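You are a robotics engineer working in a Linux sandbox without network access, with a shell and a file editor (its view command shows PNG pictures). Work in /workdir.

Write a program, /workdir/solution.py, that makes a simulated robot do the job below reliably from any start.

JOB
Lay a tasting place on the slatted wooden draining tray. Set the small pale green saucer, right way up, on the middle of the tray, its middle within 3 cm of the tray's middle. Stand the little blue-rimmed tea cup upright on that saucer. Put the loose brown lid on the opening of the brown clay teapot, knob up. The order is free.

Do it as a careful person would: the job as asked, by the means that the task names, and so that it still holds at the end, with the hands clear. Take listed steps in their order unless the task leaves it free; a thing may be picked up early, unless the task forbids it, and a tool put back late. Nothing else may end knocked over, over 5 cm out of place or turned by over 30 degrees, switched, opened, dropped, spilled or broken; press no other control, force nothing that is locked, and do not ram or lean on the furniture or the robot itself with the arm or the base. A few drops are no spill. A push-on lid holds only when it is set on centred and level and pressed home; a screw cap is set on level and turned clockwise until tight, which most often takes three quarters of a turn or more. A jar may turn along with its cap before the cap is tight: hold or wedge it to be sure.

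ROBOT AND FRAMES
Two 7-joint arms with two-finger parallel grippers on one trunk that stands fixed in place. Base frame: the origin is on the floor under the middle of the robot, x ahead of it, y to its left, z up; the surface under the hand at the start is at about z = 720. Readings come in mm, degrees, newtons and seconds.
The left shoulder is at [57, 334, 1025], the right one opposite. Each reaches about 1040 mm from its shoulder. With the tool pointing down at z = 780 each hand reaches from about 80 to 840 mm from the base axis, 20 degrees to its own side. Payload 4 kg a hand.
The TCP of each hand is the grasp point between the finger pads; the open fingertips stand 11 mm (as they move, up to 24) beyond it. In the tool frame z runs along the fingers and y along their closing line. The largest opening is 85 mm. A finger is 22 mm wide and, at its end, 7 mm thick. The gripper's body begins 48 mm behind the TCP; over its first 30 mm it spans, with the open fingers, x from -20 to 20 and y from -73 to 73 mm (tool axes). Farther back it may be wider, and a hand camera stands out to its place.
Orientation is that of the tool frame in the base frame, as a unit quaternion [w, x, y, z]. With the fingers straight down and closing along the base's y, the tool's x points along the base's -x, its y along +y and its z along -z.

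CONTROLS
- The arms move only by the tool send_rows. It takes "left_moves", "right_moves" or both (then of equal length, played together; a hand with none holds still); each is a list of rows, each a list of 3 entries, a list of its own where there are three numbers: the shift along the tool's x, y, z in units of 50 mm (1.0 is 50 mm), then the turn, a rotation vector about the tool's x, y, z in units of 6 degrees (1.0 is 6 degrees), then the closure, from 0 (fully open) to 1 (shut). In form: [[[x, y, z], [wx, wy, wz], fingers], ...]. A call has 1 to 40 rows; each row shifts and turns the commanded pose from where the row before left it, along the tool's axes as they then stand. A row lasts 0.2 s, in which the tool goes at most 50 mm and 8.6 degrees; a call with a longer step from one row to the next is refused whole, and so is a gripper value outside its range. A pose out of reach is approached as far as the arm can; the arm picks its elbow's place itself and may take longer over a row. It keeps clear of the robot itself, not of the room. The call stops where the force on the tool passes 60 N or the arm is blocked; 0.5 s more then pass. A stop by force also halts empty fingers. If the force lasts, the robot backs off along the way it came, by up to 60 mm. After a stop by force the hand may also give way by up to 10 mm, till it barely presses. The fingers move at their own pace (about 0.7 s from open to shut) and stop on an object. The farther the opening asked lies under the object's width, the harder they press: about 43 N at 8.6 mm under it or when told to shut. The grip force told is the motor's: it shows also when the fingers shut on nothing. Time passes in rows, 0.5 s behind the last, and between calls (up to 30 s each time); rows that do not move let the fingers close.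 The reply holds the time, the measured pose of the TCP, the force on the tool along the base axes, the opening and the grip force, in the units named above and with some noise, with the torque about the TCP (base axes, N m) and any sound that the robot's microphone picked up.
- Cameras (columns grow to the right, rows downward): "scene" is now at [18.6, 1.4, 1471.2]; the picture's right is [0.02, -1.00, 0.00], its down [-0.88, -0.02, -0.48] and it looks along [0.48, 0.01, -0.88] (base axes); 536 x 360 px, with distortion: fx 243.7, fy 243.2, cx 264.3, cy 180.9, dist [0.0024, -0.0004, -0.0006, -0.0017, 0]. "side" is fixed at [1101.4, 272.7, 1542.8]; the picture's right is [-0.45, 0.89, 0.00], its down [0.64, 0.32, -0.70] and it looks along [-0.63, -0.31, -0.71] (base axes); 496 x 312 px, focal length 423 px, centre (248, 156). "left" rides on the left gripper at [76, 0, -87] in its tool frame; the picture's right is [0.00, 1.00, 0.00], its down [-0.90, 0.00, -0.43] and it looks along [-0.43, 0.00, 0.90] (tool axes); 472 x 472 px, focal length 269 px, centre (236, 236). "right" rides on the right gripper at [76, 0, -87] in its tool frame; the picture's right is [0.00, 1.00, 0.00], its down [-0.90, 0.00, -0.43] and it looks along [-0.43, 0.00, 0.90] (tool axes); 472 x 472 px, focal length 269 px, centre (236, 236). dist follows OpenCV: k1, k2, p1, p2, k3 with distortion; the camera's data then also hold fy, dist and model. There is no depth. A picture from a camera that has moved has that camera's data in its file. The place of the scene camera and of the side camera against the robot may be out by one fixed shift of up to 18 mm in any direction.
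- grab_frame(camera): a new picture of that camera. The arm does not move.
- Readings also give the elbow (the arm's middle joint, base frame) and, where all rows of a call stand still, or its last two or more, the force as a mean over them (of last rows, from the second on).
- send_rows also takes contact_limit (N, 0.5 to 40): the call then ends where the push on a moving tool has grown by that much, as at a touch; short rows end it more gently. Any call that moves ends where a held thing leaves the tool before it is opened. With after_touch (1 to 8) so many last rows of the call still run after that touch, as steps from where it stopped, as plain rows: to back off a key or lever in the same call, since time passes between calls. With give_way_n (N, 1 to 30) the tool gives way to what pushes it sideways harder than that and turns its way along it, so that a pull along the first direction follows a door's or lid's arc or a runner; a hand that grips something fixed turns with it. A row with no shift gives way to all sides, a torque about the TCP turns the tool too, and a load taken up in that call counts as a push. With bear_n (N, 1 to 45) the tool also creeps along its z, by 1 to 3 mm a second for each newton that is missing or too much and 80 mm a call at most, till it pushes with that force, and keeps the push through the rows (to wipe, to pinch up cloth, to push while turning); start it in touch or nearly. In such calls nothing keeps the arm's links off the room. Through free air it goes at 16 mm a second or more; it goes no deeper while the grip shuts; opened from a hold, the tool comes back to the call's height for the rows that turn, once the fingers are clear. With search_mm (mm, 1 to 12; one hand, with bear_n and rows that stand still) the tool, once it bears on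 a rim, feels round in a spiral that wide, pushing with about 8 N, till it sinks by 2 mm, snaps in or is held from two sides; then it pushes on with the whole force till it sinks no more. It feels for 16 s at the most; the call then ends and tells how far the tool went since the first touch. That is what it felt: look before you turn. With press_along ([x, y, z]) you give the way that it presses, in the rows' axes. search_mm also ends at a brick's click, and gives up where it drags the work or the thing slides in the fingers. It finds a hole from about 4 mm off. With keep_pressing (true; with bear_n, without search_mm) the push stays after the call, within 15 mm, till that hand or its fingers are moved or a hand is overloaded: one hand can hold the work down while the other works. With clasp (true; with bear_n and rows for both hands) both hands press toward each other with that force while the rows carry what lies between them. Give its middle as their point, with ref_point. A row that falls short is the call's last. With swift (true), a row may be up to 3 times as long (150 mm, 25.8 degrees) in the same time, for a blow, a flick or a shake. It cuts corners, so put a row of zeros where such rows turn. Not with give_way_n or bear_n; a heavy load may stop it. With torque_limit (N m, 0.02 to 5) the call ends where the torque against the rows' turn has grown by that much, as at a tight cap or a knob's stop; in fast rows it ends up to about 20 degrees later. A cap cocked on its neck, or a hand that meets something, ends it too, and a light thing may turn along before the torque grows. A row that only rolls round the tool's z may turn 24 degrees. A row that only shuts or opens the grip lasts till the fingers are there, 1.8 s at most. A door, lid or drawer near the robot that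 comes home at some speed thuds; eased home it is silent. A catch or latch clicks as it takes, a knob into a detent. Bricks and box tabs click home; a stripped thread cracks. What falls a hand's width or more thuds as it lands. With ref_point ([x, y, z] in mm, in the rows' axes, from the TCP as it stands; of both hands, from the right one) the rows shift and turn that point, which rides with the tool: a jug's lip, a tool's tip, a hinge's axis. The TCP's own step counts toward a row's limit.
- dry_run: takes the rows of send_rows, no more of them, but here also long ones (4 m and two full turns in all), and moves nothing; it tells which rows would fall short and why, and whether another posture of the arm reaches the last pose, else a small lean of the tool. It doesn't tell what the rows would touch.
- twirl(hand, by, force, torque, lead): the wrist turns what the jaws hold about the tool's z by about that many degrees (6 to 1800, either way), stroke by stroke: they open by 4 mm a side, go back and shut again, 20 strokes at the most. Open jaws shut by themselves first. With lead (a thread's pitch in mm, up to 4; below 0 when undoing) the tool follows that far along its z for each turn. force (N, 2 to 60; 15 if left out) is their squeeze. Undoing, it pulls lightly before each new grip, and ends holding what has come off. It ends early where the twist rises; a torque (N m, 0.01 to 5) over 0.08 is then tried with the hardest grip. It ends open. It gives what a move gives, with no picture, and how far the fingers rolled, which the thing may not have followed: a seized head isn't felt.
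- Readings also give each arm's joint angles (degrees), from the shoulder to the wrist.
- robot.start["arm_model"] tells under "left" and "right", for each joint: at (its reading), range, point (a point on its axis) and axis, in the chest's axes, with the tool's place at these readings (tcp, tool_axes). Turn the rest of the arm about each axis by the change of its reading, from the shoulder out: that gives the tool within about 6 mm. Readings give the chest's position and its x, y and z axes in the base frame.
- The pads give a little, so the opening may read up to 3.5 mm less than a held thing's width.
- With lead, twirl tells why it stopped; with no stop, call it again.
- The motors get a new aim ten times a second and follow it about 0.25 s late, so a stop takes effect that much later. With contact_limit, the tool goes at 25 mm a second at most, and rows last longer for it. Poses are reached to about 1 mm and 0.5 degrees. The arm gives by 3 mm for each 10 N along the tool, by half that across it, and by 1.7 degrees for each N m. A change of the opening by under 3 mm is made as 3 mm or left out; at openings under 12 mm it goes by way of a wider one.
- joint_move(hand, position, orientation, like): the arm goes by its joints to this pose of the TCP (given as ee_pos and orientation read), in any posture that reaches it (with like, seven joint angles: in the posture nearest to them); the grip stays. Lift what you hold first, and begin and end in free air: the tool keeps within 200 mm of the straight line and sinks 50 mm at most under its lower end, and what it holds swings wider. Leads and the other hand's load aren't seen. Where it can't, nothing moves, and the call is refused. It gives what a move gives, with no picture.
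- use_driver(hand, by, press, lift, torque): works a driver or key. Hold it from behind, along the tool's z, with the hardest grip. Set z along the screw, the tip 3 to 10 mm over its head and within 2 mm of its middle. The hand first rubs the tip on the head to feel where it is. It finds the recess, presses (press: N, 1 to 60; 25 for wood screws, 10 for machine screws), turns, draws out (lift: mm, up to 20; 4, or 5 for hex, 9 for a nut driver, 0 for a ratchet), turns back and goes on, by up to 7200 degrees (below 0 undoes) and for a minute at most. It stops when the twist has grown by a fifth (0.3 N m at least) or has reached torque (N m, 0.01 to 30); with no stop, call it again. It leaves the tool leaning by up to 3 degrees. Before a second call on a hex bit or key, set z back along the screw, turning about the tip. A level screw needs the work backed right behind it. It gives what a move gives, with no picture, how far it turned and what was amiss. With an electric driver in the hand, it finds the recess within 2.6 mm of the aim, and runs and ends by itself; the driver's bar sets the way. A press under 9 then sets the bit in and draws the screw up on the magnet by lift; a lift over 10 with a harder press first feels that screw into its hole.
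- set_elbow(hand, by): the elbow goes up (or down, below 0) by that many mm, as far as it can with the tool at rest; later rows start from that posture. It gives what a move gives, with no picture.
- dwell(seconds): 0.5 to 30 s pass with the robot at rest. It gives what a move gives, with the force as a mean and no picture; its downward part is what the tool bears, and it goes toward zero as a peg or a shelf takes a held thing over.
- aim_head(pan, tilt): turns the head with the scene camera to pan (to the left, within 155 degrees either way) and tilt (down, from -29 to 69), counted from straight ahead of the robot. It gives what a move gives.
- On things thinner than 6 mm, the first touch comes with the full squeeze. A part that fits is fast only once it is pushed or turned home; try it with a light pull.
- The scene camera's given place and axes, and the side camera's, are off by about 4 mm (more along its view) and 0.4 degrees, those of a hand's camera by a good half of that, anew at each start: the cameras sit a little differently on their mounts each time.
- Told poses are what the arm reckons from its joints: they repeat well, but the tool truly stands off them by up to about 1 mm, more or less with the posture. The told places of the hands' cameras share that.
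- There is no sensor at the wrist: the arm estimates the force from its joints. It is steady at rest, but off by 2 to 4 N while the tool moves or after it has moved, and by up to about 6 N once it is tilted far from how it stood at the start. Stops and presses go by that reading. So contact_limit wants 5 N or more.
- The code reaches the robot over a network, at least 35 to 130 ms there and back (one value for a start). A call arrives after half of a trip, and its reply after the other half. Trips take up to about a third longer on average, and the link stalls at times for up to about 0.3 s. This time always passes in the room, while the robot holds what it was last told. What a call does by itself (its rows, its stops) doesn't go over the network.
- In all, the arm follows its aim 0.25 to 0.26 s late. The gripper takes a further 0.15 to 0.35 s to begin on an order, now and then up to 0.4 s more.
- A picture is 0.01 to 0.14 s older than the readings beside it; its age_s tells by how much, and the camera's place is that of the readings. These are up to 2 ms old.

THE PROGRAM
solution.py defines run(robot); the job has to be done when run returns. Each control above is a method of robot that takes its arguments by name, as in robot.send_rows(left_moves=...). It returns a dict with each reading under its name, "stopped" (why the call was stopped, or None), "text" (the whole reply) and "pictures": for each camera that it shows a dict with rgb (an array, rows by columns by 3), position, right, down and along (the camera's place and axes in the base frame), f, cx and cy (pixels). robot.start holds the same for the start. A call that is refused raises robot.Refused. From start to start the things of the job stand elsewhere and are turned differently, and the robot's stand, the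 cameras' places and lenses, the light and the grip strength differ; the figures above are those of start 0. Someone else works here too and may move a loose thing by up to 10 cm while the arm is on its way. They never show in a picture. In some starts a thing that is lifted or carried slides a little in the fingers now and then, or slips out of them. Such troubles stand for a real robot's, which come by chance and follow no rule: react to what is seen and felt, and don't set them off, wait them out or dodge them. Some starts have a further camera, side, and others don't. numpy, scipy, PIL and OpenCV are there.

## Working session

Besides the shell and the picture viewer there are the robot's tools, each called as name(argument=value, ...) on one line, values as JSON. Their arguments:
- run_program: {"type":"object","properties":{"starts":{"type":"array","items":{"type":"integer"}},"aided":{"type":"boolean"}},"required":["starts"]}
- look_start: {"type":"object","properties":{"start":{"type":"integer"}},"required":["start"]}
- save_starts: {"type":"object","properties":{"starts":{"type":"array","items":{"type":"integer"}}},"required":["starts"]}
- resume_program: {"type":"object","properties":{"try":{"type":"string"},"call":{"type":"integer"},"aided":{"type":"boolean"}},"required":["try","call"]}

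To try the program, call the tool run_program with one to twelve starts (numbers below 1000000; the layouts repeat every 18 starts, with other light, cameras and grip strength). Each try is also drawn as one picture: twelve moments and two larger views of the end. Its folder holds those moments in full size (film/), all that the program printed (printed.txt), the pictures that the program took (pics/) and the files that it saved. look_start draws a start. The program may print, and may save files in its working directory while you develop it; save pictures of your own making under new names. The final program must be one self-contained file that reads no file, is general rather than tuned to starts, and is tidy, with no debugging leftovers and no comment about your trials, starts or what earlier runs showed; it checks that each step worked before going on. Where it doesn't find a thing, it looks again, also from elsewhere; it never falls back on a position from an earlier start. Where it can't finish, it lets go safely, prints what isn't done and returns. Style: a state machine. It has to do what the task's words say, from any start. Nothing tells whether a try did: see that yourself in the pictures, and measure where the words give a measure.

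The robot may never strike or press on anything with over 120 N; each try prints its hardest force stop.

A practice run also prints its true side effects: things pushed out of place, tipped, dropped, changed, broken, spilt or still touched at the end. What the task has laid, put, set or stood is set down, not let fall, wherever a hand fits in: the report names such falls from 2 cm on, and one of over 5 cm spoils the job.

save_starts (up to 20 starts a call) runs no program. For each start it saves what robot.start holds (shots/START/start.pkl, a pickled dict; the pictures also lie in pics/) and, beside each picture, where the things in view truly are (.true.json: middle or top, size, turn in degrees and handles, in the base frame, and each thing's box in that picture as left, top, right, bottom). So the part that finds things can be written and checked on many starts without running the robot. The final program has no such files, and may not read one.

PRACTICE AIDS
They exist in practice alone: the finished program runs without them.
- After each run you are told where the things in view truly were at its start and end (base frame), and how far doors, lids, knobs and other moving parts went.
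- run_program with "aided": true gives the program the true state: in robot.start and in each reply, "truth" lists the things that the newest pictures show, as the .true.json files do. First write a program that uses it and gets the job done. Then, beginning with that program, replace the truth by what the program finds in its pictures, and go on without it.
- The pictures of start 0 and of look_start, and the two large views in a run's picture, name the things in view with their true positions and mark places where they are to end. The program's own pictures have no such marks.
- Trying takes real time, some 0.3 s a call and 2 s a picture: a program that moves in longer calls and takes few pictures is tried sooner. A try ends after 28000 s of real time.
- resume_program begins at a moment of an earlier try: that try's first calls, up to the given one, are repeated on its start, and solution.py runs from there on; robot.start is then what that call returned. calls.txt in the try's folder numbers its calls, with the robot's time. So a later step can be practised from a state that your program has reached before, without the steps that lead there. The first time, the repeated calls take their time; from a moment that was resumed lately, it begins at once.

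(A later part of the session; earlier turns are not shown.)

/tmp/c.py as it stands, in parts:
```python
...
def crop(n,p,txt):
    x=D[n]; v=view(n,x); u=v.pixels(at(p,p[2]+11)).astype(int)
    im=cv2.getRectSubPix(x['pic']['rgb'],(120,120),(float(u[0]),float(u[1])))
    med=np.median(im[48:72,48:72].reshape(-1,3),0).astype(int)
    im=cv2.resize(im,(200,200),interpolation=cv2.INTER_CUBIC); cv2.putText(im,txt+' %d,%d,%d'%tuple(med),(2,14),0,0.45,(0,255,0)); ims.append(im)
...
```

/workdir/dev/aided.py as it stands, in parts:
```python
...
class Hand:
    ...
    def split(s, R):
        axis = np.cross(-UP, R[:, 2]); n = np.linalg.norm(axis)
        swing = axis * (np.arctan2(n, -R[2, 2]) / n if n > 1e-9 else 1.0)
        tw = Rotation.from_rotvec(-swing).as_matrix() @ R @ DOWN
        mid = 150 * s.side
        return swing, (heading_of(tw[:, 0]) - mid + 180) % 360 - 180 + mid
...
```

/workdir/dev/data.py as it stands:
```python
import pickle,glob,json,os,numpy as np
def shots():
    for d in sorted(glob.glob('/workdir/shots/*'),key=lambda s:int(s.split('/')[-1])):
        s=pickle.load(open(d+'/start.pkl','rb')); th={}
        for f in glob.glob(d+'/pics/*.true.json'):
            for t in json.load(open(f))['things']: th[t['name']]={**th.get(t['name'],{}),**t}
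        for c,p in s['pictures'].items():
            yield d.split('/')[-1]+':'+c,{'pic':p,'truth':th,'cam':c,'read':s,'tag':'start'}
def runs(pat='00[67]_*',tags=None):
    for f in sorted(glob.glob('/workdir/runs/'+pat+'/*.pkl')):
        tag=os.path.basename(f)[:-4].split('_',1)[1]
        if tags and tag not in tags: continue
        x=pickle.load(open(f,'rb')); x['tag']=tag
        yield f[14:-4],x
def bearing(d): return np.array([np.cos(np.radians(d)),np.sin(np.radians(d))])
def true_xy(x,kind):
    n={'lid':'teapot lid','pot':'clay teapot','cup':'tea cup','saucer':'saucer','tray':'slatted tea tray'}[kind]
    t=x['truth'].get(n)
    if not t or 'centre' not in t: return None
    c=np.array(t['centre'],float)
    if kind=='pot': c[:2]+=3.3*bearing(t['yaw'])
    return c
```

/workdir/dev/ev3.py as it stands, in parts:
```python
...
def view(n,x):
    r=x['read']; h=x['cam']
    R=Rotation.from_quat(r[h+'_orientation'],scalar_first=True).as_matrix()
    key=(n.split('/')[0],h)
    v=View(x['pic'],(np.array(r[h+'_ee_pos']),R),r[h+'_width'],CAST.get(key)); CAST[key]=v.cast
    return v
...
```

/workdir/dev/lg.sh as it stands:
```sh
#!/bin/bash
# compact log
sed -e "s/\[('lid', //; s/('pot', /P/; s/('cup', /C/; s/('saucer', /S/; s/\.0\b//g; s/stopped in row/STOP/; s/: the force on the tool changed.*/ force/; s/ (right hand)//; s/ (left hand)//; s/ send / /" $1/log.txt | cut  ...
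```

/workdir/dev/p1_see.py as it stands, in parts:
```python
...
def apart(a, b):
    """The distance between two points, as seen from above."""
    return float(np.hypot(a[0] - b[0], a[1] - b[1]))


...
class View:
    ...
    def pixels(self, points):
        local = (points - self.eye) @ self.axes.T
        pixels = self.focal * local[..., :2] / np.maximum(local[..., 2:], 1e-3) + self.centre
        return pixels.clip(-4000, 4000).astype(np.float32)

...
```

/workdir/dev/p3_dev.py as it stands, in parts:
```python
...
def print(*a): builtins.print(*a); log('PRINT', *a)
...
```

run_program(starts=[230,231,232,233,234,235,236,237,238,239], aided=true)

```text
start 230: the program ran to its end; ended at 281 s after 153 calls; force stops 0; side effects: none; picture: runs/021_start230/film.png
truly, at the start (base frame, mm): saucer middle [406.0, -314.0, 726.0], turned 122.0 degrees; slatted tea tray top top [700.0, -125.0, 755.0], turned -90.0 degrees; tea cup middle [389.0, -167.0, 741.0], turned 78.0 degrees; teapot lid middle [476.0, 94.0, 740.0], turned -179.0 degrees; clay teapot middle [581.0, 333.0, 760.0], turned -159.0 degrees; leaf dish middle [780.0, 245.0, 738.0], turned -90.0 degrees; slatted tea tray middle [700.0, -125.0, 737.0], turned -90.0 degrees
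truly, at the end (base frame, mm): saucer middle [701.0, -128.0, 761.0], turned 107.0 degrees; slatted tea tray top top [700.0, -125.0, 755.0], turned -90.0 degrees; tea cup middle [700.0, -130.0, 788.0], turned 91.0 degrees; teapot lid middle [476.0, 94.0, 740.0], turned -179.0 degrees; clay teapot middle [581.0, 333.0, 760.0], turned -159.0 degrees; tea cloth middle [562.0, -621.0, 723.0], its own corners [[414.0, -500.0, 723.0], [438.0, -759.0, 724.0], [700.0, -738.0, 724.0], [676.0, -480.0, 726.0]], 100% lying open
STAND_CUP: dev drop
PICK_CUP: the cup is not to be seen
RIGHT_CUP: stopped in row 12 (right hand): the force on the tool changed by as much as was asked; the commanded pose now lies on the row's line, as far along as the tool got

start 231: the program ran to its end; ended at 187 s after 92 calls; force stops 0; side effects: none; picture: runs/021_start231/film.png
truly, at the start (base frame, mm): saucer middle [435.0, -173.0, 726.0], turned 2.0 degrees; slatted tea tray top top [640.0, -100.0, 755.0], turned -90.0 degrees; tea cup middle [379.0, -15.0, 741.0], turned -4.0 degrees; teapot lid middle [408.0, 81.0, 740.0], turned -107.0 degrees; clay teapot middle [540.0, 246.0, 760.0], turned 88.0 degrees; slatted tea tray middle [640.0, -100.0, 737.0], turned -90.0 degrees; leaf dish middle [720.0, 270.0, 738.0], turned -90.0 degrees
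truly, at the end (base frame, mm): saucer middle [642.0, -106.0, 761.0], turned 1.0 degrees; slatted tea tray top top [640.0, -100.0, 755.0], turned -90.0 degrees; tea cup middle [642.0, -106.0, 788.0], turned 34.0 degrees; teapot lid middle [408.0, 81.0, 740.0], turned -107.0 degrees; clay teapot middle [540.0, 246.0, 760.0], turned 88.0 degrees; tea cloth middle [562.0, -621.0, 723.0], its own corners [[414.0, -500.0, 723.0], [438.0, -759.0, 724.0], [700.0, -738.0, 724.0], [676.0, -480.0, 726.0]], 100% lying open
STAND_CUP: dev drop

start 232: the program ran to its end; ended at 174 s after 101 calls; force stops 0; side effects: none; picture: runs/021_start232/film.png
truly, at the start (base frame, mm): saucer middle [480.0, -278.0, 726.0], turned -138.0 degrees; slatted tea tray top top [710.0, -100.0, 755.0], turned -90.0 degrees; tea cup middle [491.0, 62.0, 741.0], turned 41.0 degrees; teapot lid middle [655.0, 183.0, 740.0], turned 114.0 degrees; clay teapot middle [723.0, 436.0, 760.0], turned -179.0 degrees; slatted tea tray middle [710.0, -100.0, 737.0], turned -90.0 degrees; leaf dish middle [790.0, 270.0, 738.0], turned -90.0 degrees
truly, at the end (base frame, mm): saucer middle [707.0, -101.0, 761.0], turned 170.0 degrees; slatted tea tray top top [710.0, -100.0, 755.0], turned -90.0 degrees; tea cup middle [708.0, -101.0, 788.0], turned -18.0 degrees; teapot lid middle [655.0, 183.0, 740.0], turned 114.0 degrees; clay teapot middle [723.0, 436.0, 760.0], turned -179.0 degrees; tea cloth middle [612.0, -621.0, 723.0], its own corners [[464.0, -500.0, 723.0], [488.0, -759.0, 724.0], [750.0, -739.0, 724.0], [726.0, -480.0, 726.0]], 100% lying open
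STAND_CUP: dev drop

start 233: the program ran to its end; ended at 209 s after 104 calls; force stops 0; side effects: none; picture: runs/021_start233/film.png
truly, at the start (base frame, mm): saucer middle [347.0, -373.0, 726.0], turned -61.0 degrees; slatted tea tray top top [587.0, -150.0, 755.0], turned -90.0 degrees; tea cup middle [376.0, -185.0, 741.0], turned 9.0 degrees; teapot lid middle [363.0, -11.0, 740.0], turned -152.0 degrees; clay teapot middle [383.0, 280.0, 760.0], turned -118.0 degrees; leaf dish middle [667.0, 220.0, 738.0], turned -90.0 degrees; slatted tea tray middle [587.0, -150.0, 737.0], turned -90.0 degrees
truly, at the end (base frame, mm): saucer middle [596.0, -165.0, 761.0], turned -57.0 degrees; slatted tea tray top top [587.0, -150.0, 755.0], turned -90.0 degrees; tea cup middle [596.0, -166.0, 788.0], turned 48.0 degrees; teapot lid middle [363.0, -11.0, 740.0], turned -152.0 degrees; clay teapot middle [383.0, 280.0, 760.0], turned -118.0 degrees; tea cloth middle [512.0, -671.0, 723.0], its own corners [[364.0, -550.0, 723.0], [388.0, -809.0, 724.0], [650.0, -789.0, 724.0], [626.0, -530.0, 726.0]], 100% lying open
PICK_CUP: the cup is not where it was
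STAND_CUP: dev drop

start 234: the program ran to its end; ended at 358 s after 214 calls; force stops 0; side effects: cup blue tipped; tea cup was let fall 3 cm into its place; picture: runs/021_start234/film.png
truly, at the start (base frame, mm): saucer middle [523.0, -409.0, 726.0], turned 74.0 degrees; slatted tea tray top top [772.0, -100.0, 755.0], turned -90.0 degrees; tea cup middle [529.0, 114.0, 741.0], turned 126.0 degrees; teapot lid middle [416.0, 117.0, 740.0], turned -5.0 degrees; clay teapot middle [547.0, 313.0, 760.0], turned 115.0 degrees; slatted tea tray middle [772.0, -100.0, 737.0], turned -90.0 degrees
truly, at the end (base frame, mm): saucer middle [765.0, -109.0, 761.0], turned 75.0 degrees; slatted tea tray top top [772.0, -100.0, 755.0], turned -90.0 degrees; tea cup middle [700.0, -61.0, 779.0], turned 109.0 degrees; teapot lid middle [416.0, 117.0, 740.0], turned -5.0 degrees; clay teapot middle [547.0, 313.0, 760.0], turned 115.0 degrees; tea cloth middle [562.0, -621.0, 723.0], its own corners [[414.0, -500.0, 723.0], [438.0, -759.0, 724.0], [700.0, -739.0, 724.0], [676.0, -480.0, 726.0]], 100% lying open
STAND_CUP: dev drop
PICK_CUP: the cup is not to be seen
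PICK_CUP: the cup is not to be seen
PICK_CUP: the cup is not to be seen
PICK_CUP: the cup is not to be seen
Not done: the cup on the saucer.

start 235: the program ran to its end; ended at 175 s after 92 calls; force stops 0; side effects: none; picture: runs/021_start235/film.png
truly, at the start (base frame, mm): saucer middle [414.0, -250.0, 726.0], turned -51.0 degrees; slatted tea tray top top [639.0, -50.0, 755.0], turned -90.0 degrees; tea cup middle [419.0, -85.0, 741.0], turned 68.0 degrees; teapot lid middle [417.0, 54.0, 740.0], turned 4.0 degrees; clay teapot middle [427.0, 332.0, 760.0], turned 90.0 degrees; slatted tea tray middle [639.0, -50.0, 737.0], turned -90.0 degrees; leaf dish middle [719.0, 320.0, 738.0], turned -90.0 degrees
truly, at the end (base frame, mm): saucer middle [637.0, -56.0, 761.0], turned -97.0 degrees; slatted tea tray top top [639.0, -50.0, 755.0], turned -90.0 degrees; tea cup middle [638.0, -57.0, 788.0], turned 113.0 degrees; teapot lid middle [417.0, 54.0, 740.0], turned 4.0 degrees; clay teapot middle [427.0, 332.0, 760.0], turned 90.0 degrees; tea cloth middle [562.0, -571.0, 723.0], its own corners [[414.0, -450.0, 723.0], [438.0, -709.0, 724.0], [700.0, -689.0, 724.0], [676.0, -430.0, 726.0]], 100% lying open
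STAND_CUP: dev drop

start 236: the program ran to its end; ended at 161 s after 81 calls; force stops 0; side effects: none; picture: runs/021_start236/film.png
truly, at the start (base frame, mm): saucer middle [578.0, -127.0, 726.0], turned 7.0 degrees; slatted tea tray top top [826.0, -50.0, 755.0], turned -90.0 degrees; tea cup middle [496.0, 95.0, 741.0], turned -144.0 degrees; teapot lid middle [602.0, 102.0, 740.0], turned -10.0 degrees; clay teapot middle [485.0, 355.0, 760.0], turned 159.0 degrees; slatted tea tray middle [826.0, -50.0, 737.0], turned -90.0 degrees
truly, at the end (base frame, mm): saucer middle [823.0, -54.0, 761.0], turned 47.0 degrees; slatted tea tray top top [826.0, -50.0, 755.0], turned -90.0 degrees; tea cup middle [825.0, -54.0, 788.0], turned 94.0 degrees; teapot lid middle [602.0, 102.0, 740.0], turned -10.0 degrees; clay teapot middle [485.0, 355.0, 760.0], turned 159.0 degrees; tea cloth middle [612.0, -571.0, 723.0], its own corners [[464.0, -450.0, 723.0], [488.0, -709.0, 724.0], [750.0, -688.0, 724.0], [726.0, -430.0, 726.0]], 100% lying open
STAND_CUP: dev drop

start 237: the program ran to its end; ended at 141 s after 78 calls; force stops 0; side effects: none; picture: runs/021_start237/film.png
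truly, at the start (base frame, mm): saucer middle [449.0, -335.0, 726.0], turned 99.0 degrees; slatted tea tray top top [700.0, -231.0, 755.0], turned -90.0 degrees; tea cup middle [471.0, -452.0, 741.0], turned 96.0 degrees; teapot lid middle [471.0, -75.0, 740.0], turned 10.0 degrees; clay teapot middle [495.0, 321.0, 760.0], turned -94.0 degrees; slatted tea tray middle [700.0, -231.0, 737.0], turned -90.0 degrees; tea cloth middle [562.0, -671.0, 723.0], its own corners [[414.0, -550.0, 723.0], [438.0, -809.0, 724.0], [700.0, -788.0, 724.0], [676.0, -530.0, 726.0]], 100% lying open
truly, at the end (base frame, mm): saucer middle [687.0, -229.0, 761.0], turned 151.0 degrees; slatted tea tray top top [700.0, -231.0, 755.0], turned -90.0 degrees; tea cup middle [687.0, -229.0, 788.0], turned 94.0 degrees; teapot lid middle [471.0, -75.0, 740.0], turned 10.0 degrees; clay teapot middle [495.0, 321.0, 760.0], turned -94.0 degrees; tea cloth middle [562.0, -671.0, 723.0], its own corners [[414.0, -550.0, 723.0], [438.0, -809.0, 724.0], [700.0, -788.0, 724.0], [676.0, -530.0, 726.0]], 100% lying open
STAND_CUP: dev drop

start 238: the program ran to its end; ended at 171 s after 86 calls; force stops 0; side effects: cup blue tipped; picture: runs/021_start238/film.png
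truly, at the start (base frame, mm): saucer middle [638.0, -403.0, 726.0], turned 28.0 degrees; slatted tea tray top top [746.0, -100.0, 755.0], turned -90.0 degrees; tea cup middle [406.0, -122.0, 741.0], turned -158.0 degrees; teapot lid middle [429.0, 46.0, 740.0], turned 83.0 degrees; clay teapot middle [608.0, 341.0, 760.0], turned -139.0 degrees; slatted tea tray middle [746.0, -100.0, 737.0], turned -90.0 degrees; tea cloth middle [562.0, -621.0, 723.0], its own corners [[414.0, -500.0, 723.0], [438.0, -759.0, 724.0], [700.0, -738.0, 724.0], [676.0, -480.0, 726.0]], 100% lying open
truly, at the end (base frame, mm): saucer middle [750.0, -95.0, 761.0], turned 25.0 degrees; slatted tea tray top top [746.0, -100.0, 755.0], turned -90.0 degrees; tea cup middle [621.0, -59.0, 779.0], turned -145.0 degrees; teapot lid middle [429.0, 46.0, 740.0], turned 83.0 degrees; clay teapot middle [608.0, 341.0, 760.0], turned -139.0 degrees; tea cloth middle [562.0, -621.0, 723.0], its own corners [[414.0, -500.0, 723.0], [438.0, -759.0, 724.0], [700.0, -738.0, 724.0], [676.0, -480.0, 726.0]], 100% lying open
STAND_CUP: dev drop
RIGHT_CUP: stopped in row 11 (right hand): the force on the tool changed by as much as was asked; the commanded pose now lies on the row's line, as far along as the tool got
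RIGHT_CUP: stopped in row 12 (right hand): the force on the tool changed by as much as was asked; the commanded pose now lies on the row's line, as far along as the tool got
RIGHT_CUP: stopped in row 11 (right hand): the force on the tool changed by as much as was asked; the commanded pose now lies on the row's line, as far along as the tool got
RIGHT_CUP: stopped in row 11 (right hand): the force on the tool changed by as much as was asked; the commanded pose now lies on the row's line, as far along as the tool got
Not done: the cup on the saucer.

start 239: the program ran to its end; ended at 151 s after 87 calls; force stops 0; side effects: none; picture: runs/021_start239/film.png
truly, at the start (base frame, mm): saucer middle [412.0, -270.0, 726.0], turned 62.0 degrees; slatted tea tray top top [700.0, 6.0, 755.0], turned -90.0 degrees; tea cup middle [509.0, -49.0, 741.0], turned -172.0 degrees; teapot lid middle [490.0, 217.0, 740.0], turned -26.0 degrees; clay teapot middle [441.0, 396.0, 760.0], turned 152.0 degrees; slatted tea tray middle [700.0, 6.0, 737.0], turned -90.0 degrees
truly, at the end (base frame, mm): saucer middle [694.0, 5.0, 761.0], turned 132.0 degrees; slatted tea tray top top [700.0, 6.0, 755.0], turned -90.0 degrees; tea cup middle [694.0, 4.0, 788.0], turned 156.0 degrees; teapot lid middle [490.0, 217.0, 740.0], turned -26.0 degrees; clay teapot middle [441.0, 396.0, 760.0], turned 152.0 degrees; tea cloth middle [562.0, -571.0, 723.0], its own corners [[414.0, -450.0, 723.0], [438.0, -709.0, 724.0], [700.0, -688.0, 724.0], [676.0, -430.0, 726.0]], 100% lying open
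PICK_CUP: the cup is not where it was
STAND_CUP: dev drop
```

```bash
cd /workdir && for s in 230 231 232 233 234 235 236 237 238 239; do echo == $s; dev/lg.sh runs/021_start$s 250 | awk '/DROP/{f=1} f' | grep  "DROP\|TILTED\|SPOT cup\|STATE right\|PRINT" | cut -c1-150 | grep -v "dev drop" | head -9; done; dev/lg.sh runs/021_start238 130 | grep -A5 "STATE right_cup" | head -14;  dev/lg.sh runs/021_start230 130 | grep -A12 "STATE right_cup" | grep -v PIC
```

```text
== 230
DROP cup [ 601.6 -101.2  782.6] outside -37
  TILTED -15
  SPOT cup True [553.9 -69.1 720. ] ([573, -82, 779], 61) (array([553.9, -69.1, 754.5]), 149.6100685672391)
  SPOT cup False None ([573, -82, 779], 61) None
  SPOT cup True [555.7 -68.6 720. ] ([573, -82, 779], 61) (array([555.7, -68.6, 754.5]), 148.92123619500535)
  SPOT cup False None ([573, -82, 779], 61) None
  SPOT cup True [555.2 -69.2 720. ] ([573, -82, 779], 61) (array([555.2, -69.2, 754.5]), 149.56831315274349)
  SPOT cup False None ([573, -82, 779], 61) None
PRINT PICK_CUP: the cup is not to be seen
== 231
DROP cup [451.3 -54.9 747.4] outside 49
  TILTED -16
  SPOT cup True [396.8 -96.1 720. ] ([410, -82, 744], 61) (array([396.8, -96.1, 754.5]), -135.45381199040864)
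  SPOT cup True [399.4 -91.7 720. ] ([410, -82, 744], 61) (array([399.4, -91.7, 754.5]), -135.54741065525238)
STATE right_cup call 60
  SPOT cup True [400.5 -92.3 720. ] ([399, -94, 741], 0) None
  SPOT cup True [ 644.1 -104.1  755. ] ([642, -106, 788], 0) None
  SPOT cup True [ 644.  -104.3  755. ] ([642, -106, 788], 0) None
== 232
DROP cup [564.  -24.  755.2] outside 11
  TILTED 31
  SPOT cup True [516.8 -45.8 720. ] ([532, -43, 744], 61) (array([516.8, -45.8, 754.5]), -176.56682369601558)
  SPOT cup True [517.3 -45.3 720. ] ([532, -43, 744], 61) (array([517.3, -45.3, 754.5]), -177.7863649333998)
STATE right_cup call 69
  SPOT cup True [517.7 -48.6 720. ] ([515, -45, 741], 0) None
  SPOT cup True [ 711.2 -103.2  755. ] ([708, -101, 788], 0) None
  SPOT cup True [ 710.4 -102.3  755. ] ([708, -101, 788], 0) None
== 233
DROP cup [396.  -99.4 731.7] outside 54
  TILTED 25
  SPOT cup True [ 375.6 -148.2  720. ] ([381, -129, 744], 61) (array([ 375.6, -148.2,  754.5]), -108.83923885001448)
  SPOT cup True [ 376.4 -147.1  720. ] ([381, -129, 744], 61) (array([ 376.4, -147.1,  754.5]), -109.09146298060816)
STATE right_cup call 71
  SPOT cup True [ 376.3 -149.2  720. ] ([376, -147, 741], 0) None
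  SPOT cup True [ 597.8 -163.5  755. ] ([596, -166, 788], 0) None
  SPOT cup True [ 597.6 -163.5  755. ] ([596, -166, 788], 0) None
== 234
DROP cup [667.4 -82.4 782.6] outside -37
  TILTED 39
  SPOT cup False None ([700, -61, 779], 61) None
  SPOT cup True [ 701.7 -113.9  755. ] ([700, -61, 779], 61) (array([ 701.7, -113.9,  789.5]), 0.33575839862533396)
  SPOT cup False None ([700, -61, 779], 61) None
  SPOT cup True [ 704.1 -115.2  755. ] ([700, -61, 779], 61) (array([ 704.1, -115.2,  789.5]), 1.0771614052164349)
  SPOT cup False None ([700, -61, 779], 61) None
  SPOT cup True [704.9 -28.8 755. ] ([700, -61, 779], 61) (array([704.9, -28.8, 789.5]), 21.3428991053716)
  SPOT cup False None ([700, -61, 779], 61) None
== 235
DROP cup [458.9 -67.3 739.6] outside 41
  TILTED -39
  SPOT cup True [398.6 -62.8 720. ] ([417, -61, 744], 61) (array([398.6, -62.8, 754.5]), 178.86430735047105)
  SPOT cup True [399.3 -62.2 720. ] ([417, -61, 744], 61) (array([399.3, -62.2, 754.5]), 179.5804521231528)
STATE right_cup call 60
  SPOT cup True [397.6 -63.9 720. ] ([398, -62, 741], 0) None
  SPOT cup True [637.  -58.6 755. ] ([638, -57, 788], 0) None
  SPOT cup True [637.1 -58.7 755. ] ([638, -57, 788], 0) None
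== 236
DROP cup [600.  28. 750.] outside 90
  TILTED -26
  SPOT cup True [616.7  21.9 720. ] ([615, 22, 741], 0) None
  SPOT cup True [825.6 -53.3 755. ] ([825, -54, 788], 0) None
  SPOT cup True [825.3 -53.6 755. ] ([825, -54, 788], 0) None
== 237
DROP cup [ 544.2 -342.6  759.2] outside 16
  TILTED -26
  SPOT cup True [ 516.2 -332.8  720. ] ([519, -335, 741], 0) None
  SPOT cup True [ 684.  -226.4  755. ] ([687, -229, 788], 0) None
  SPOT cup True [ 684.5 -226.6  755. ] ([687, -229, 788], 0) None
== 238
DROP cup [664.4 -66.5 789.2] outside -59
  TILTED -22
  SPOT cup True [598.8 -54.  720. ] ([621, -59, 779], 61) (array([598.8, -54. , 754.5]), 174.60730898872197)
  SPOT cup True [608.3 -56.4 720. ] ([621, -59, 779], 61) (array([608.3, -56.4, 754.5]), 175.66656558196362)
STATE right_cup call 60
PRINT RIGHT_CUP: STOP 11 force
  SPOT cup True [603.8 -59.6 720. ] ([621, -59, 779], 61) (array([603.8, -59.6, 754.5]), 175.52336281877365)
STATE right_cup call 67
PRINT RIGHT_CUP: STOP 12 force
== 239
DROP cup [561.3 -39.5 755.2] outside -1
  TILTED 19
  SPOT cup True [571.8 -46.9 755. ] ([574, -44, 776], 0) None
  SPOT cup True [692.8   1.6 755. ] ([694, 4, 788], 0) None
  SPOT cup True [693.    1.9 755. ] ([694, 4, 788], 0) None
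STATE right_cup call 60
  61 left t131 [419.6, 468.9, 1042.2] F [0.4, 0.4, 0.5] w 85.3 n 16 
  63 right t135 [609, -56.7, 808.2] F [0.3, 0.9, 0.5] w 85.3 n 16 
  64 right t138 [610.3, -56.8, 770.3] F [0.1, 0.8, 2.8] w 85.3 n 11 STOP 11 force
PRINT RIGHT_CUP: STOP 11 force
STATE recover call 64
--
STATE right_cup call 67
  69 right t143 [605.3, -59.1, 809.9] F [0.8, -0.2, 0.4] w 85.3 n 6 
  70 right t146 [606.4, -59.7, 769.5] F [-0.9, 0.3, 3.8] w 85.6 n 12 STOP 12 force
PRINT RIGHT_CUP: STOP 12 force
STATE recover call 70
  71 right t148 [578, -58.7, 796.8] F [1.8, -0.1, 0.4] w 85.3 n 4 
--
STATE right_cup call 101
  102 left t192 [422, 471.1, 1039.5] F [-1, -0.9, -0.1] w 85.1 n 16 
  104 right t196 [561.9, -74.3, 809.9] F [-1.1, 1.1, 1.7] w 84.7 n 15 
  105 right t199 [564.6, -72.1, 768.7] F [-0.8, 0.9, 2.5] w 85.1 n 12 STOP 12 force
PRINT RIGHT_CUP: STOP 12 force
STATE recover call 105
  106 right t201 [543.9, -61.4, 800.9] F [-1, 0.5, 0.2] w 84.7 n 5 
STATE decide call 106
STATE pick_cup call 106
  107 right t203 [528.6, -72.9, 909.8] F [-0.5, 1.3, -0.1] w 84.7 n 9 
  SPOT cup True [560.8 -70.8 755. ] ([573, -82, 779], 61) (array([560.8, -70.8, 789.5]), 150.7118590007935)
STATE right_cup call 108
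  110 right t205 [562.4, -71.9, 843.8] F [0, 2.1, 2.2] w 84.7 n 8 
  111 right t208 [562.1, -72.5, 789.8] F [-2.3, 1, 1.6] w 84.7 n 11 
  112 right t210 [562, -72.5, 790] F [-2.4, 0.9, 2.1] w 60.4 n 2 
  113 right t214 [561.1, -70.6, 813] F [0.1, 0.2, 0] w 60.4 n 15 
  114 right t215 [560.4, -70.8, 806.9] F [1.3, 0.7, -0.1] w 60.4 n 3 
  115 right t217 [561.1, -70.5, 799.7] F [-1.1, 0.2, 1.4] w 60.4 n 11 STOP 7 force
  GAP cup 4.7 xyerr [0.3 0.3]
  116 right t218 [561.1, -70.5, 799.7] F [-0.9, 0.2, 0.9] w 85.1 n 2 
  117 right t220 [560.5, -70.9, 860.3] F [0.1, 1.5, 0] w 85.1 n 4 
STATE pick_cup call 117
  118 right t223 [529, -71.3, 948.3] F [-0.9, 1.8, 0.9] w 85.1 n 11 
--
STATE right_cup call 121
  123 right t230 [505, -50.6, 809.4] F [-0.6, 0.6, -0.4] w 85.1 n 26 
  124 right t233 [506.1, -50.6, 754.2] F [-0.3, 0.2, 2.5] w 85.1 n 11 
  125 right t235 [506.4, -50.7, 754.5] F [-0.2, 0.2, 1.9] w 60.4 n 2 
  126 right t238 [504.1, -50.8, 777.8] F [-0.6, 0.7, -0.2] w 60 n 15 
  127 right t240 [504.1, -50.5, 771.2] F [-1.3, 0.4, -0.1] w 60 n 3 
  128 right t242 [504.1, -50.3, 759.6] F [0.4, 0.8, 1.1] w 60 n 11 STOP 10 force
  GAP cup -0.4 xyerr [0.2 0.2]
  129 right t244 [504.1, -50.3, 759.6] F [0.1, 1.1, -0.1] w 84.7 n 2 
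  130 right t245 [504, -50.5, 819.3] F [-0.4, 0.5, 0.8] w 84.7 n 4 
STATE pick_cup call 130
  131 right t251 [472.7, -49.5, 909.3] F [0, 1.3, 0.8] w 84.7 n 28 
```

```bash
cd /workdir && cat dev/ev3.py dev/ev4.py; cat > dev/lying.py <<'E'
import sys; sys.path.insert(0,'dev')
from ev3 import *
from PIL import Image
def samples(pats=('021_*','0[01]*')):
    seen=set()
    for pat in pats:
      for n,x in runs(pat):
        t=x['truth'].get('tea cup')
        if n in seen or not t or t['tilt']<30 or 'tea cup' not in x['seen'] or x['read'][x['cam']+'_width']<80: continue
        key=(n.split('/')[0],tuple(np.round(np.array(x['pic']['position'])/25)),tuple(t['centre']))
        if key in seen: continue
        seen.add(n); seen.add(key); yield n,x,t
if __name__=='__main__':
    ims=[]
    for n,x,t in samples():
        v=view(n,x); c=np.array(t['centre'],float); p=v.pixels(c)
        off=np.degrees(np.arctan2(apart(v.eye,c),v.eye[2]-c[2]))
        if off<22:
            im=Image.fromarray(x['pic']['rgb']).crop((p[0]-55,p[1]-55,p[0]+55,p[1]+55)).resize((220,220),Image.LANCZOS); ims.append(im); print(len(ims),n,t,'off %.0f h %.0f'%(off,v.eye[2]-c[2]))
    W=Image.new('RGB',(220*6,220*((len(ims)+5)//6)))
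    for k,i in enumerate(ims): W.paste(i,(k%6*220,k//6*220))
    W.save('/tmp/m.png')
E
python3 dev/lying.py | cut -c1-260
```

```text
import sys; sys.path.insert(0,'dev')
from data import shots,runs,true_xy,pickle,glob
from p1_see import *
import itertools, time
np.set_printoptions(precision=1,suppress=True,linewidth=200)
CAST={}
def view(n,x):
    r=x['read']; h=x['cam']
    R=Rotation.from_quat(r[h+'_orientation'],scalar_first=True).as_matrix()
    key=(n.split('/')[0],h)
    v=View(x['pic'],(np.array(r[h+'_ee_pos']),R),r[h+'_width'],CAST.get(key)); CAST[key]=v.cast
    return v
NAME={'lid':'teapot lid','pot':'clay teapot','cup':'tea cup','saucer':'saucer'}
if __name__=='__main__':
  res={k:[] for k in SHAPES}
  for n,x in itertools.chain(shots(),runs(tags=['survey','lidfar','lidnear','lidpre','potlook','liddone','tray','saucerfar','saucernear','cupfar','cupnear','cuppre','saucerdone','cupover','cupdone'])):
    if x['cam'] not in('left','right'): continue
    v=view(n,x)
    for k in SHAPES:
        c=true_xy(x,k)
        if c is None: continue
        floor=c[2]-{'lid':20,'pot':40,'cup':21.5,'saucer':6}[k]
        l=true_xy(x,'lid')
        present=not(k=='pot' and l is not None and l[2]>800 and apart(l,c)<20) and x['truth'][NAME[k]].get('tilt',0)<10 and not (k=='lid' and floor>725)
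        if k=='lid' and floor>725: floor=720
        ring=at(c,floor+SHAPES[k].height)+bearing(np.arange(0,360,10.))*(SHAPES[k].radius+4)
        vis=v.sample(ring[None]).free.mean()*present
        S=see_round(v,k,floor)
        t=[s for s in S if apart(s.place,c)<15 and present]; f=[s for s in S if apart(s.place,c)>=15 or not present]
        res[k].append((n,vis,t[0].score if t else 0,f[0].score if f else 0,f[0].place if f else None,c,t[0].place-at(c,floor) if t else None,x['tag']))
  pickle.dump(res,open('/tmp/res.pkl','wb'))
  print('cast',np.round(np.percentile(np.array(list(CAST.values())),[0,50,100],axis=0),2).tolist())
  for k,r in res.items():
    t=sorted([(s,n,vis) for n,vis,s,*_ in r if vis>0.7]); f=sorted([(f,n,p,c) for n,vis,s,f,p,c,*_ in r],key=lambda a:-a[0])
    print(k,len(t),'true pct',np.round(np.percentile([a[0] for a in t],[0,5,25,50]),2).tolist())
    for a in t[:7]: print('   low %.2f %s vis %.2f'%a)
    for a in f[:7]: print('   false %.2f %s %s true %s'%a)
    for tag in sorted({a[7] for a in r}):
        e=np.array([a[6] for a in r if a[7]==tag and a[6] is not None and a[1]>0.5])
        if len(e)>5: print('     ',tag,len(e),'mean',e.mean(0),'sd',e.std(0),'min score %.2f'%min(a[2] for a in r if a[7]==tag and a[1]>0.5))
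import sys; sys.path.insert(0,'dev')
from ev3 import *
t0=time.time()
for n,x in []:
    v=view(n,x); m,t=see_tray(v); c=true_xy(x,'tray')
    print(n,'%.2f'%m,(t.middle-c)[:2],t.yaw,'true',c[:2])
print(time.time()-t0)
for n,x in runs(tags=['survey','cuplost','cupfar','cupnear','cuppre','cupdone','saucerdone','lidfar']):
    v=view(n,x); r=see_lying_cup(v,760 if x['tag']=='cupdone' else 720)
    if r or x['truth']['tea cup']['tilt']>10: print(n,r,x['truth']['tea cup']['centre'],x['truth']['tea cup']['tilt'],[ (s.score,s.place) for s in see_round(v,'cup',720)])
1 021_start230/11_pick_saucer {'name': 'tea cup', 'centre': [573.0, -82.0, 779.0], 'size': [66.0, 66.0, 43.0], 'yaw': 71.0, 'tilt': 61, 'foot_top_z': [731.0, 827.0]} off 6 h 365
2 021_start230/12_pick_cup {'name': 'tea cup', 'centre': [573.0, -82.0, 779.0], 'size': [66.0, 66.0, 43.0], 'yaw': 71.0, 'tilt': 61, 'foot_top_z': [731.0, 827.0]} off 7 h 276
3 021_start230/13_pick_cup {'name': 'tea cup', 'centre': [573.0, -82.0, 779.0], 'size': [66.0, 66.0, 43.0], 'yaw': 71.0, 'tilt': 61, 'foot_top_z': [731.0, 827.0]} off 5 h 241
4 021_start230/14_pick_cup {'name': 'tea cup', 'centre': [573.0, -82.0, 779.0], 'size': [66.0, 66.0, 43.0], 'yaw': 71.0, 'tilt': 61, 'foot_top_z': [731.0, 827.0]} off 5 h 370
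5 021_start230/29_pick_cup {'name': 'tea cup', 'centre': [573.0, -82.0, 779.0], 'size': [66.0, 66.0, 43.0], 'yaw': 71.0, 'tilt': 61, 'foot_top_z': [731.0, 827.0]} off 4 h 275
6 021_start230/31_pick_cup {'name': 'tea cup', 'centre': [517.0, -59.0, 744.0], 'size': [66.0, 66.0, 43.0], 'yaw': 80.0, 'tilt': 61, 'foot_top_z': [696.0, 792.0]} off 8 h 316
7 021_start230/32_pick_cup {'name': 'tea cup', 'centre': [517.0, -59.0, 744.0], 'size': [66.0, 66.0, 43.0], 'yaw': 80.0, 'tilt': 61, 'foot_top_z': [696.0, 792.0]} off 3 h 276
8 021_start231/11_pick_saucer {'name': 'tea cup', 'centre': [410.0, -82.0, 744.0], 'size': [66.0, 66.0, 43.0], 'yaw': 4.0, 'tilt': 61, 'foot_top_z': [696.0, 792.0]} off 15 h 401
9 021_start231/12_pick_cup {'name': 'tea cup', 'centre': [410.0, -82.0, 744.0], 'size': [66.0, 66.0, 43.0], 'yaw': 4.0, 'tilt': 61, 'foot_top_z': [696.0, 792.0]} off 10 h 275
10 021_start231/13_pick_cup {'name': 'tea cup', 'centre': [410.0, -82.0, 744.0], 'size': [66.0, 66.0, 43.0], 'yaw': 4.0, 'tilt': 61, 'foot_top_z': [696.0, 792.0]} off 4 h 276
11 021_start232/16_pick_saucer {'name': 'tea cup', 'centre': [532.0, -43.0, 744.0], 'size': [66.0, 66.0, 43.0], 'yaw': -39.0, 'tilt': 61, 'foot_top_z': [696.0, 792.0]} off 12 h 402
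12 021_start232/17_pick_cup {'name': 'tea cup', 'centre': [532.0, -43.0, 744.0], 'size': [66.0, 66.0, 43.0], 'yaw': -39.0, 'tilt': 61, 'foot_top_z': [696.0, 792.0]} off 8 h 275
13 021_start232/18_pick_cup {'name': 'tea cup', 'centre': [532.0, -43.0, 744.0], 'size': [66.0, 66.0, 43.0], 'yaw': -39.0, 'tilt': 61, 'foot_top_z': [696.0, 792.0]} off 3 h 277
14 021_start233/15_pick_saucer {'name': 'tea cup', 'centre': [381.0, -129.0, 744.0], 'size': [66.0, 66.0, 43.0], 'yaw': 31.0, 'tilt': 61, 'foot_top_z': [696.0, 792.0]} off 12 h 400
15 021_start233/16_pick_cup {'name': 'tea cup', 'centre': [381.0, -129.0, 744.0], 'size': [66.0, 66.0, 43.0], 'yaw': 31.0, 'tilt': 61, 'foot_top_z': [696.0, 792.0]} off 7 h 276
16 021_start233/17_pick_cup {'name': 'tea cup', 'centre': [381.0, -129.0, 744.0], 'size': [66.0, 66.0, 43.0], 'yaw': 31.0, 'tilt': 61, 'foot_top_z': [696.0, 792.0]} off 4 h 276
17 021_start234/11_pick_saucer {'name': 'tea cup', 'centre': [700.0, -61.0, 779.0], 'size': [66.0, 66.0, 43.0], 'yaw': 109.0, 'tilt': 61, 'foot_top_z': [731.0, 827.0]} off 11 h 365
18 021_start234/12_pick_cup {'name': 'tea cup', 'centre': [700.0, -61.0, 779.0], 'size': [66.0, 66.0, 43.0], 'yaw': 109.0, 'tilt': 61, 'foot_top_z': [731.0, 827.0]} off 8 h 276
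19 021_start234/13_pick_cup {'name': 'tea cup', 'centre': [700.0, -61.0, 779.0], 'size': [66.0, 66.0, 43.0], 'yaw': 109.0, 'tilt': 61, 'foot_top_z': [731.0, 827.0]} off 16 h 372
20 021_start234/16_pick_cup {'name': 'tea cup', 'centre': [700.0, -61.0, 779.0], 'size': [66.0, 66.0, 43.0], 'yaw': 109.0, 'tilt': 61, 'foot_top_z': [731.0, 827.0]} off 11 h 278
21 021_start234/24_pick_cup {'name': 'tea cup', 'centre': [700.0, -61.0, 779.0], 'size': [66.0, 66.0, 43.0], 'yaw': 109.0, 'tilt': 61, 'foot_top_z': [731.0, 827.0]} off 6 h 274
22 021_start234/52_pick_cup {'name': 'tea cup', 'centre': [700.0, -61.0, 779.0], 'size': [66.0, 66.0, 43.0], 'yaw': 109.0, 'tilt': 61, 'foot_top_z': [731.0, 827.0]} off 11 h 276
23 021_start234/64_pick_cup {'name': 'tea cup', 'centre': [700.0, -61.0, 779.0], 'size': [66.0, 66.0, 43.0], 'yaw': 109.0, 'tilt': 61, 'foot_top_z': [731.0, 827.0]} off 6 h 275
24 021_start235/11_pick_saucer {'name': 'tea cup', 'centre': [417.0, -61.0, 744.0], 'size': [66.0, 66.0, 43.0], 'yaw': 77.0, 'tilt': 61, 'foot_top_z': [696.0, 792.0]} off 14 h 401
25 021_start235/12_pick_cup {'name': 'tea cup', 'centre': [417.0, -61.0, 744.0], 'size': [66.0, 66.0, 43.0], 'yaw': 77.0, 'tilt': 61, 'foot_top_z': [696.0, 792.0]} off 9 h 275
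26 021_start235/13_pick_cup {'name': 'tea cup', 'centre': [417.0, -61.0, 744.0], 'size': [66.0, 66.0, 43.0], 'yaw': 77.0, 'tilt': 61, 'foot_top_z': [696.0, 792.0]} off 4 h 276
27 021_start238/11_pick_saucer {'name': 'tea cup', 'centre': [621.0, -59.0, 779.0], 'size': [66.0, 66.0, 43.0], 'yaw': -145.0, 'tilt': 61, 'foot_top_z': [731.0, 827.0]} off 6 h 365
28 021_start238/12_pick_cup {'name': 'tea cup', 'centre': [621.0, -59.0, 779.0], 'size': [66.0, 66.0, 43.0], 'yaw': -145.0, 'tilt': 61, 'foot_top_z': [731.0, 827.0]} off 9 h 276
29 021_start238/13_pick_cup {'name': 'tea cup', 'centre': [621.0, -59.0, 779.0], 'size': [66.0, 66.0, 43.0], 'yaw': -145.0, 'tilt': 61, 'foot_top_z': [731.0, 827.0]} off 6 h 241Traceback (most recent call last):
  File "/workdir/dev/lying.py", line 15, in <module>
    for n,x,t in samples():
                 ~~~~~~~^^
  File "/workdir/dev/lying.py", line 8, in samples
    t=x['truth'].get('tea cup')
      ^^^^^^^^^^^^^^
AttributeError: 'list' object has no attribute 'get'
```

View /tmp/m.png

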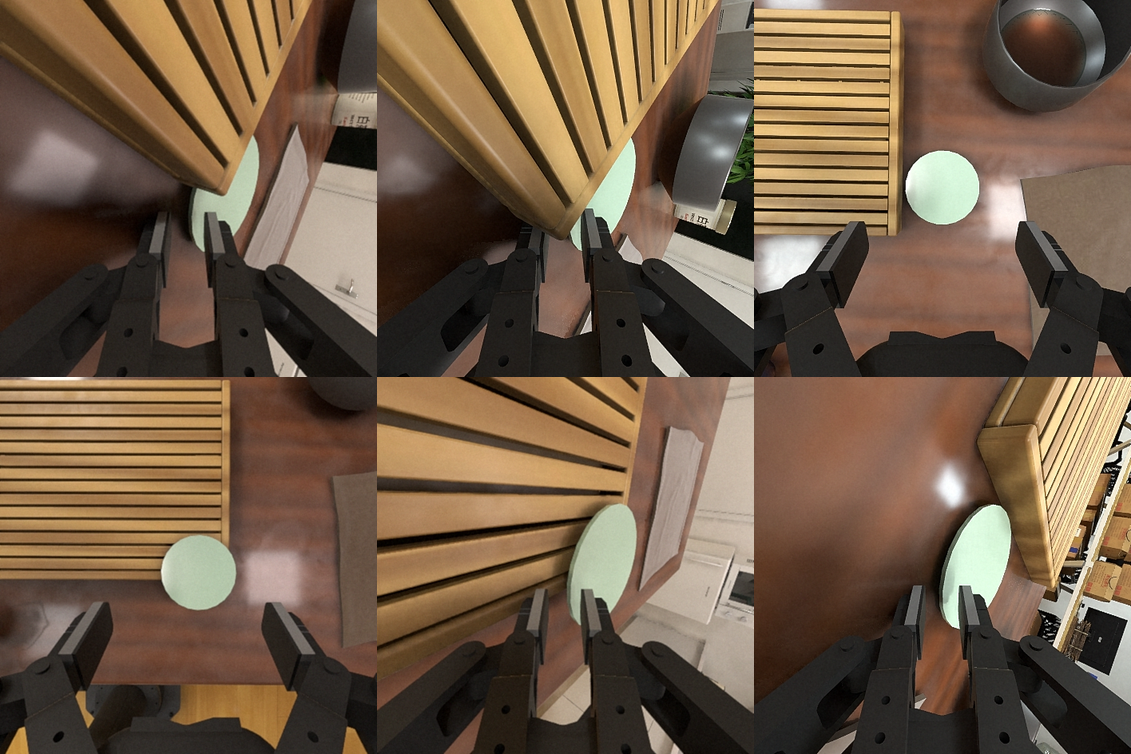

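```bash
cd /workdir && sed -i "s/'0\[01\]\*'/'00[67]_*','01[0-8]_*'/" dev/lying.py && python3 dev/lying.py | tail -8 | cut -c1-200
```

```text
27 021_start238/11_pick_saucer {'name': 'tea cup', 'centre': [621.0, -59.0, 779.0], 'size': [66.0, 66.0, 43.0], 'yaw': -145.0, 'tilt': 61, 'foot_top_z': [731.0, 827.0]} off 6 h 365
28 021_start238/12_pick_cup {'name': 'tea cup', 'centre': [621.0, -59.0, 779.0], 'size': [66.0, 66.0, 43.0], 'yaw': -145.0, 'tilt': 61, 'foot_top_z': [731.0, 827.0]} off 9 h 276
29 021_start238/13_pick_cup {'name': 'tea cup', 'centre': [621.0, -59.0, 779.0], 'size': [66.0, 66.0, 43.0], 'yaw': -145.0, 'tilt': 61, 'foot_top_z': [731.0, 827.0]} off 6 h 241
30 007_start6/24_cuplost {'name': 'tea cup', 'centre': [515.0, -69.0, 744.0], 'size': [66.0, 66.0, 43.0], 'yaw': -39.0, 'tilt': 61, 'foot_top_z': [696.0, 792.0]} off 6 h 247
31 007_start6/25_cupfar {'name': 'tea cup', 'centre': [515.0, -69.0, 744.0], 'size': [66.0, 66.0, 43.0], 'yaw': -39.0, 'tilt': 61, 'foot_top_z': [696.0, 792.0]} off 1 h 267
32 007_start6/26_cupnear {'name': 'tea cup', 'centre': [515.0, -69.0, 744.0], 'size': [66.0, 66.0, 43.0], 'yaw': -39.0, 'tilt': 61, 'foot_top_z': [696.0, 792.0]} off 0 h 187
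33 007_start6/27_cuppre {'name': 'tea cup', 'centre': [515.0, -69.0, 744.0], 'size': [66.0, 66.0, 43.0], 'yaw': -39.0, 'tilt': 61, 'foot_top_z': [696.0, 792.0]} off 14 h 127
34 007_start6/32_cupdone {'name': 'tea cup', 'centre': [789.0, -55.0, 791.0], 'size': [66.0, 66.0, 43.0], 'yaw': -21.0, 'tilt': 61, 'foot_top_z': [743.0, 839.0]} off 3 h 210Traceback (most recent call last):
  File "/workdir/dev/lying.py", line 15, in <module>
    for n,x,t in samples():
                 ~~~~~~~^^
  File "/workdir/dev/lying.py", line 9, in samples
    if n in seen or not t or t['tilt']<30 or 'tea cup' not in x['seen'] or x['read'][x['cam']+'_width']<80: continue
                                                                           ~~~~~~~~~^^^^^^^^^^^^^^^^^^^
KeyError: 'scene_width'
```

View /tmp/m.png

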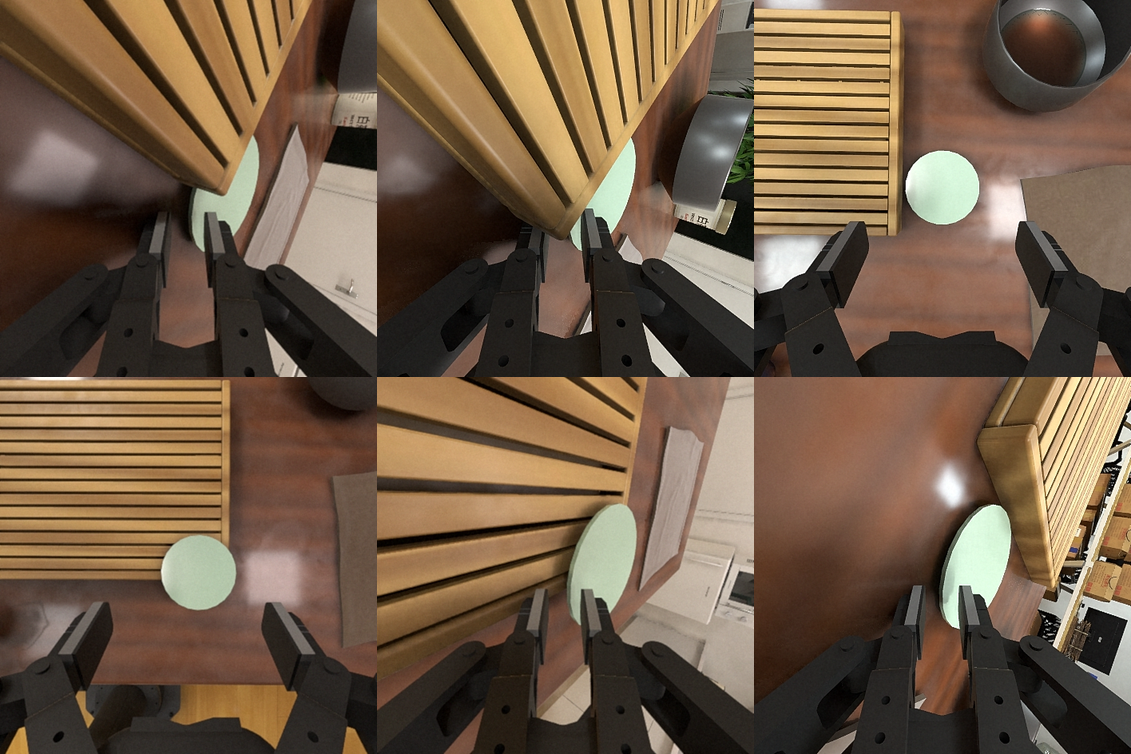

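```bash
cd /workdir && sed -i "s/if n in seen or not t/if x['cam'] not in ('left','right') or n in seen or not t/" dev/lying.py && rm /tmp/m.png; python3 dev/lying.py | tail -3 | cut -c1-200; ls -la /tmp/m.png
```

```text
32 007_start6/26_cupnear {'name': 'tea cup', 'centre': [515.0, -69.0, 744.0], 'size': [66.0, 66.0, 43.0], 'yaw': -39.0, 'tilt': 61, 'foot_top_z': [696.0, 792.0]} off 0 h 187
33 007_start6/27_cuppre {'name': 'tea cup', 'centre': [515.0, -69.0, 744.0], 'size': [66.0, 66.0, 43.0], 'yaw': -39.0, 'tilt': 61, 'foot_top_z': [696.0, 792.0]} off 14 h 127
34 007_start6/32_cupdone {'name': 'tea cup', 'centre': [789.0, -55.0, 791.0], 'size': [66.0, 66.0, 43.0], 'yaw': -21.0, 'tilt': 61, 'foot_top_z': [743.0, 839.0]} off 3 h 210
-rw-r--r-- 1 agent agent 1550016 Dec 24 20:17 /tmp/m.png
```

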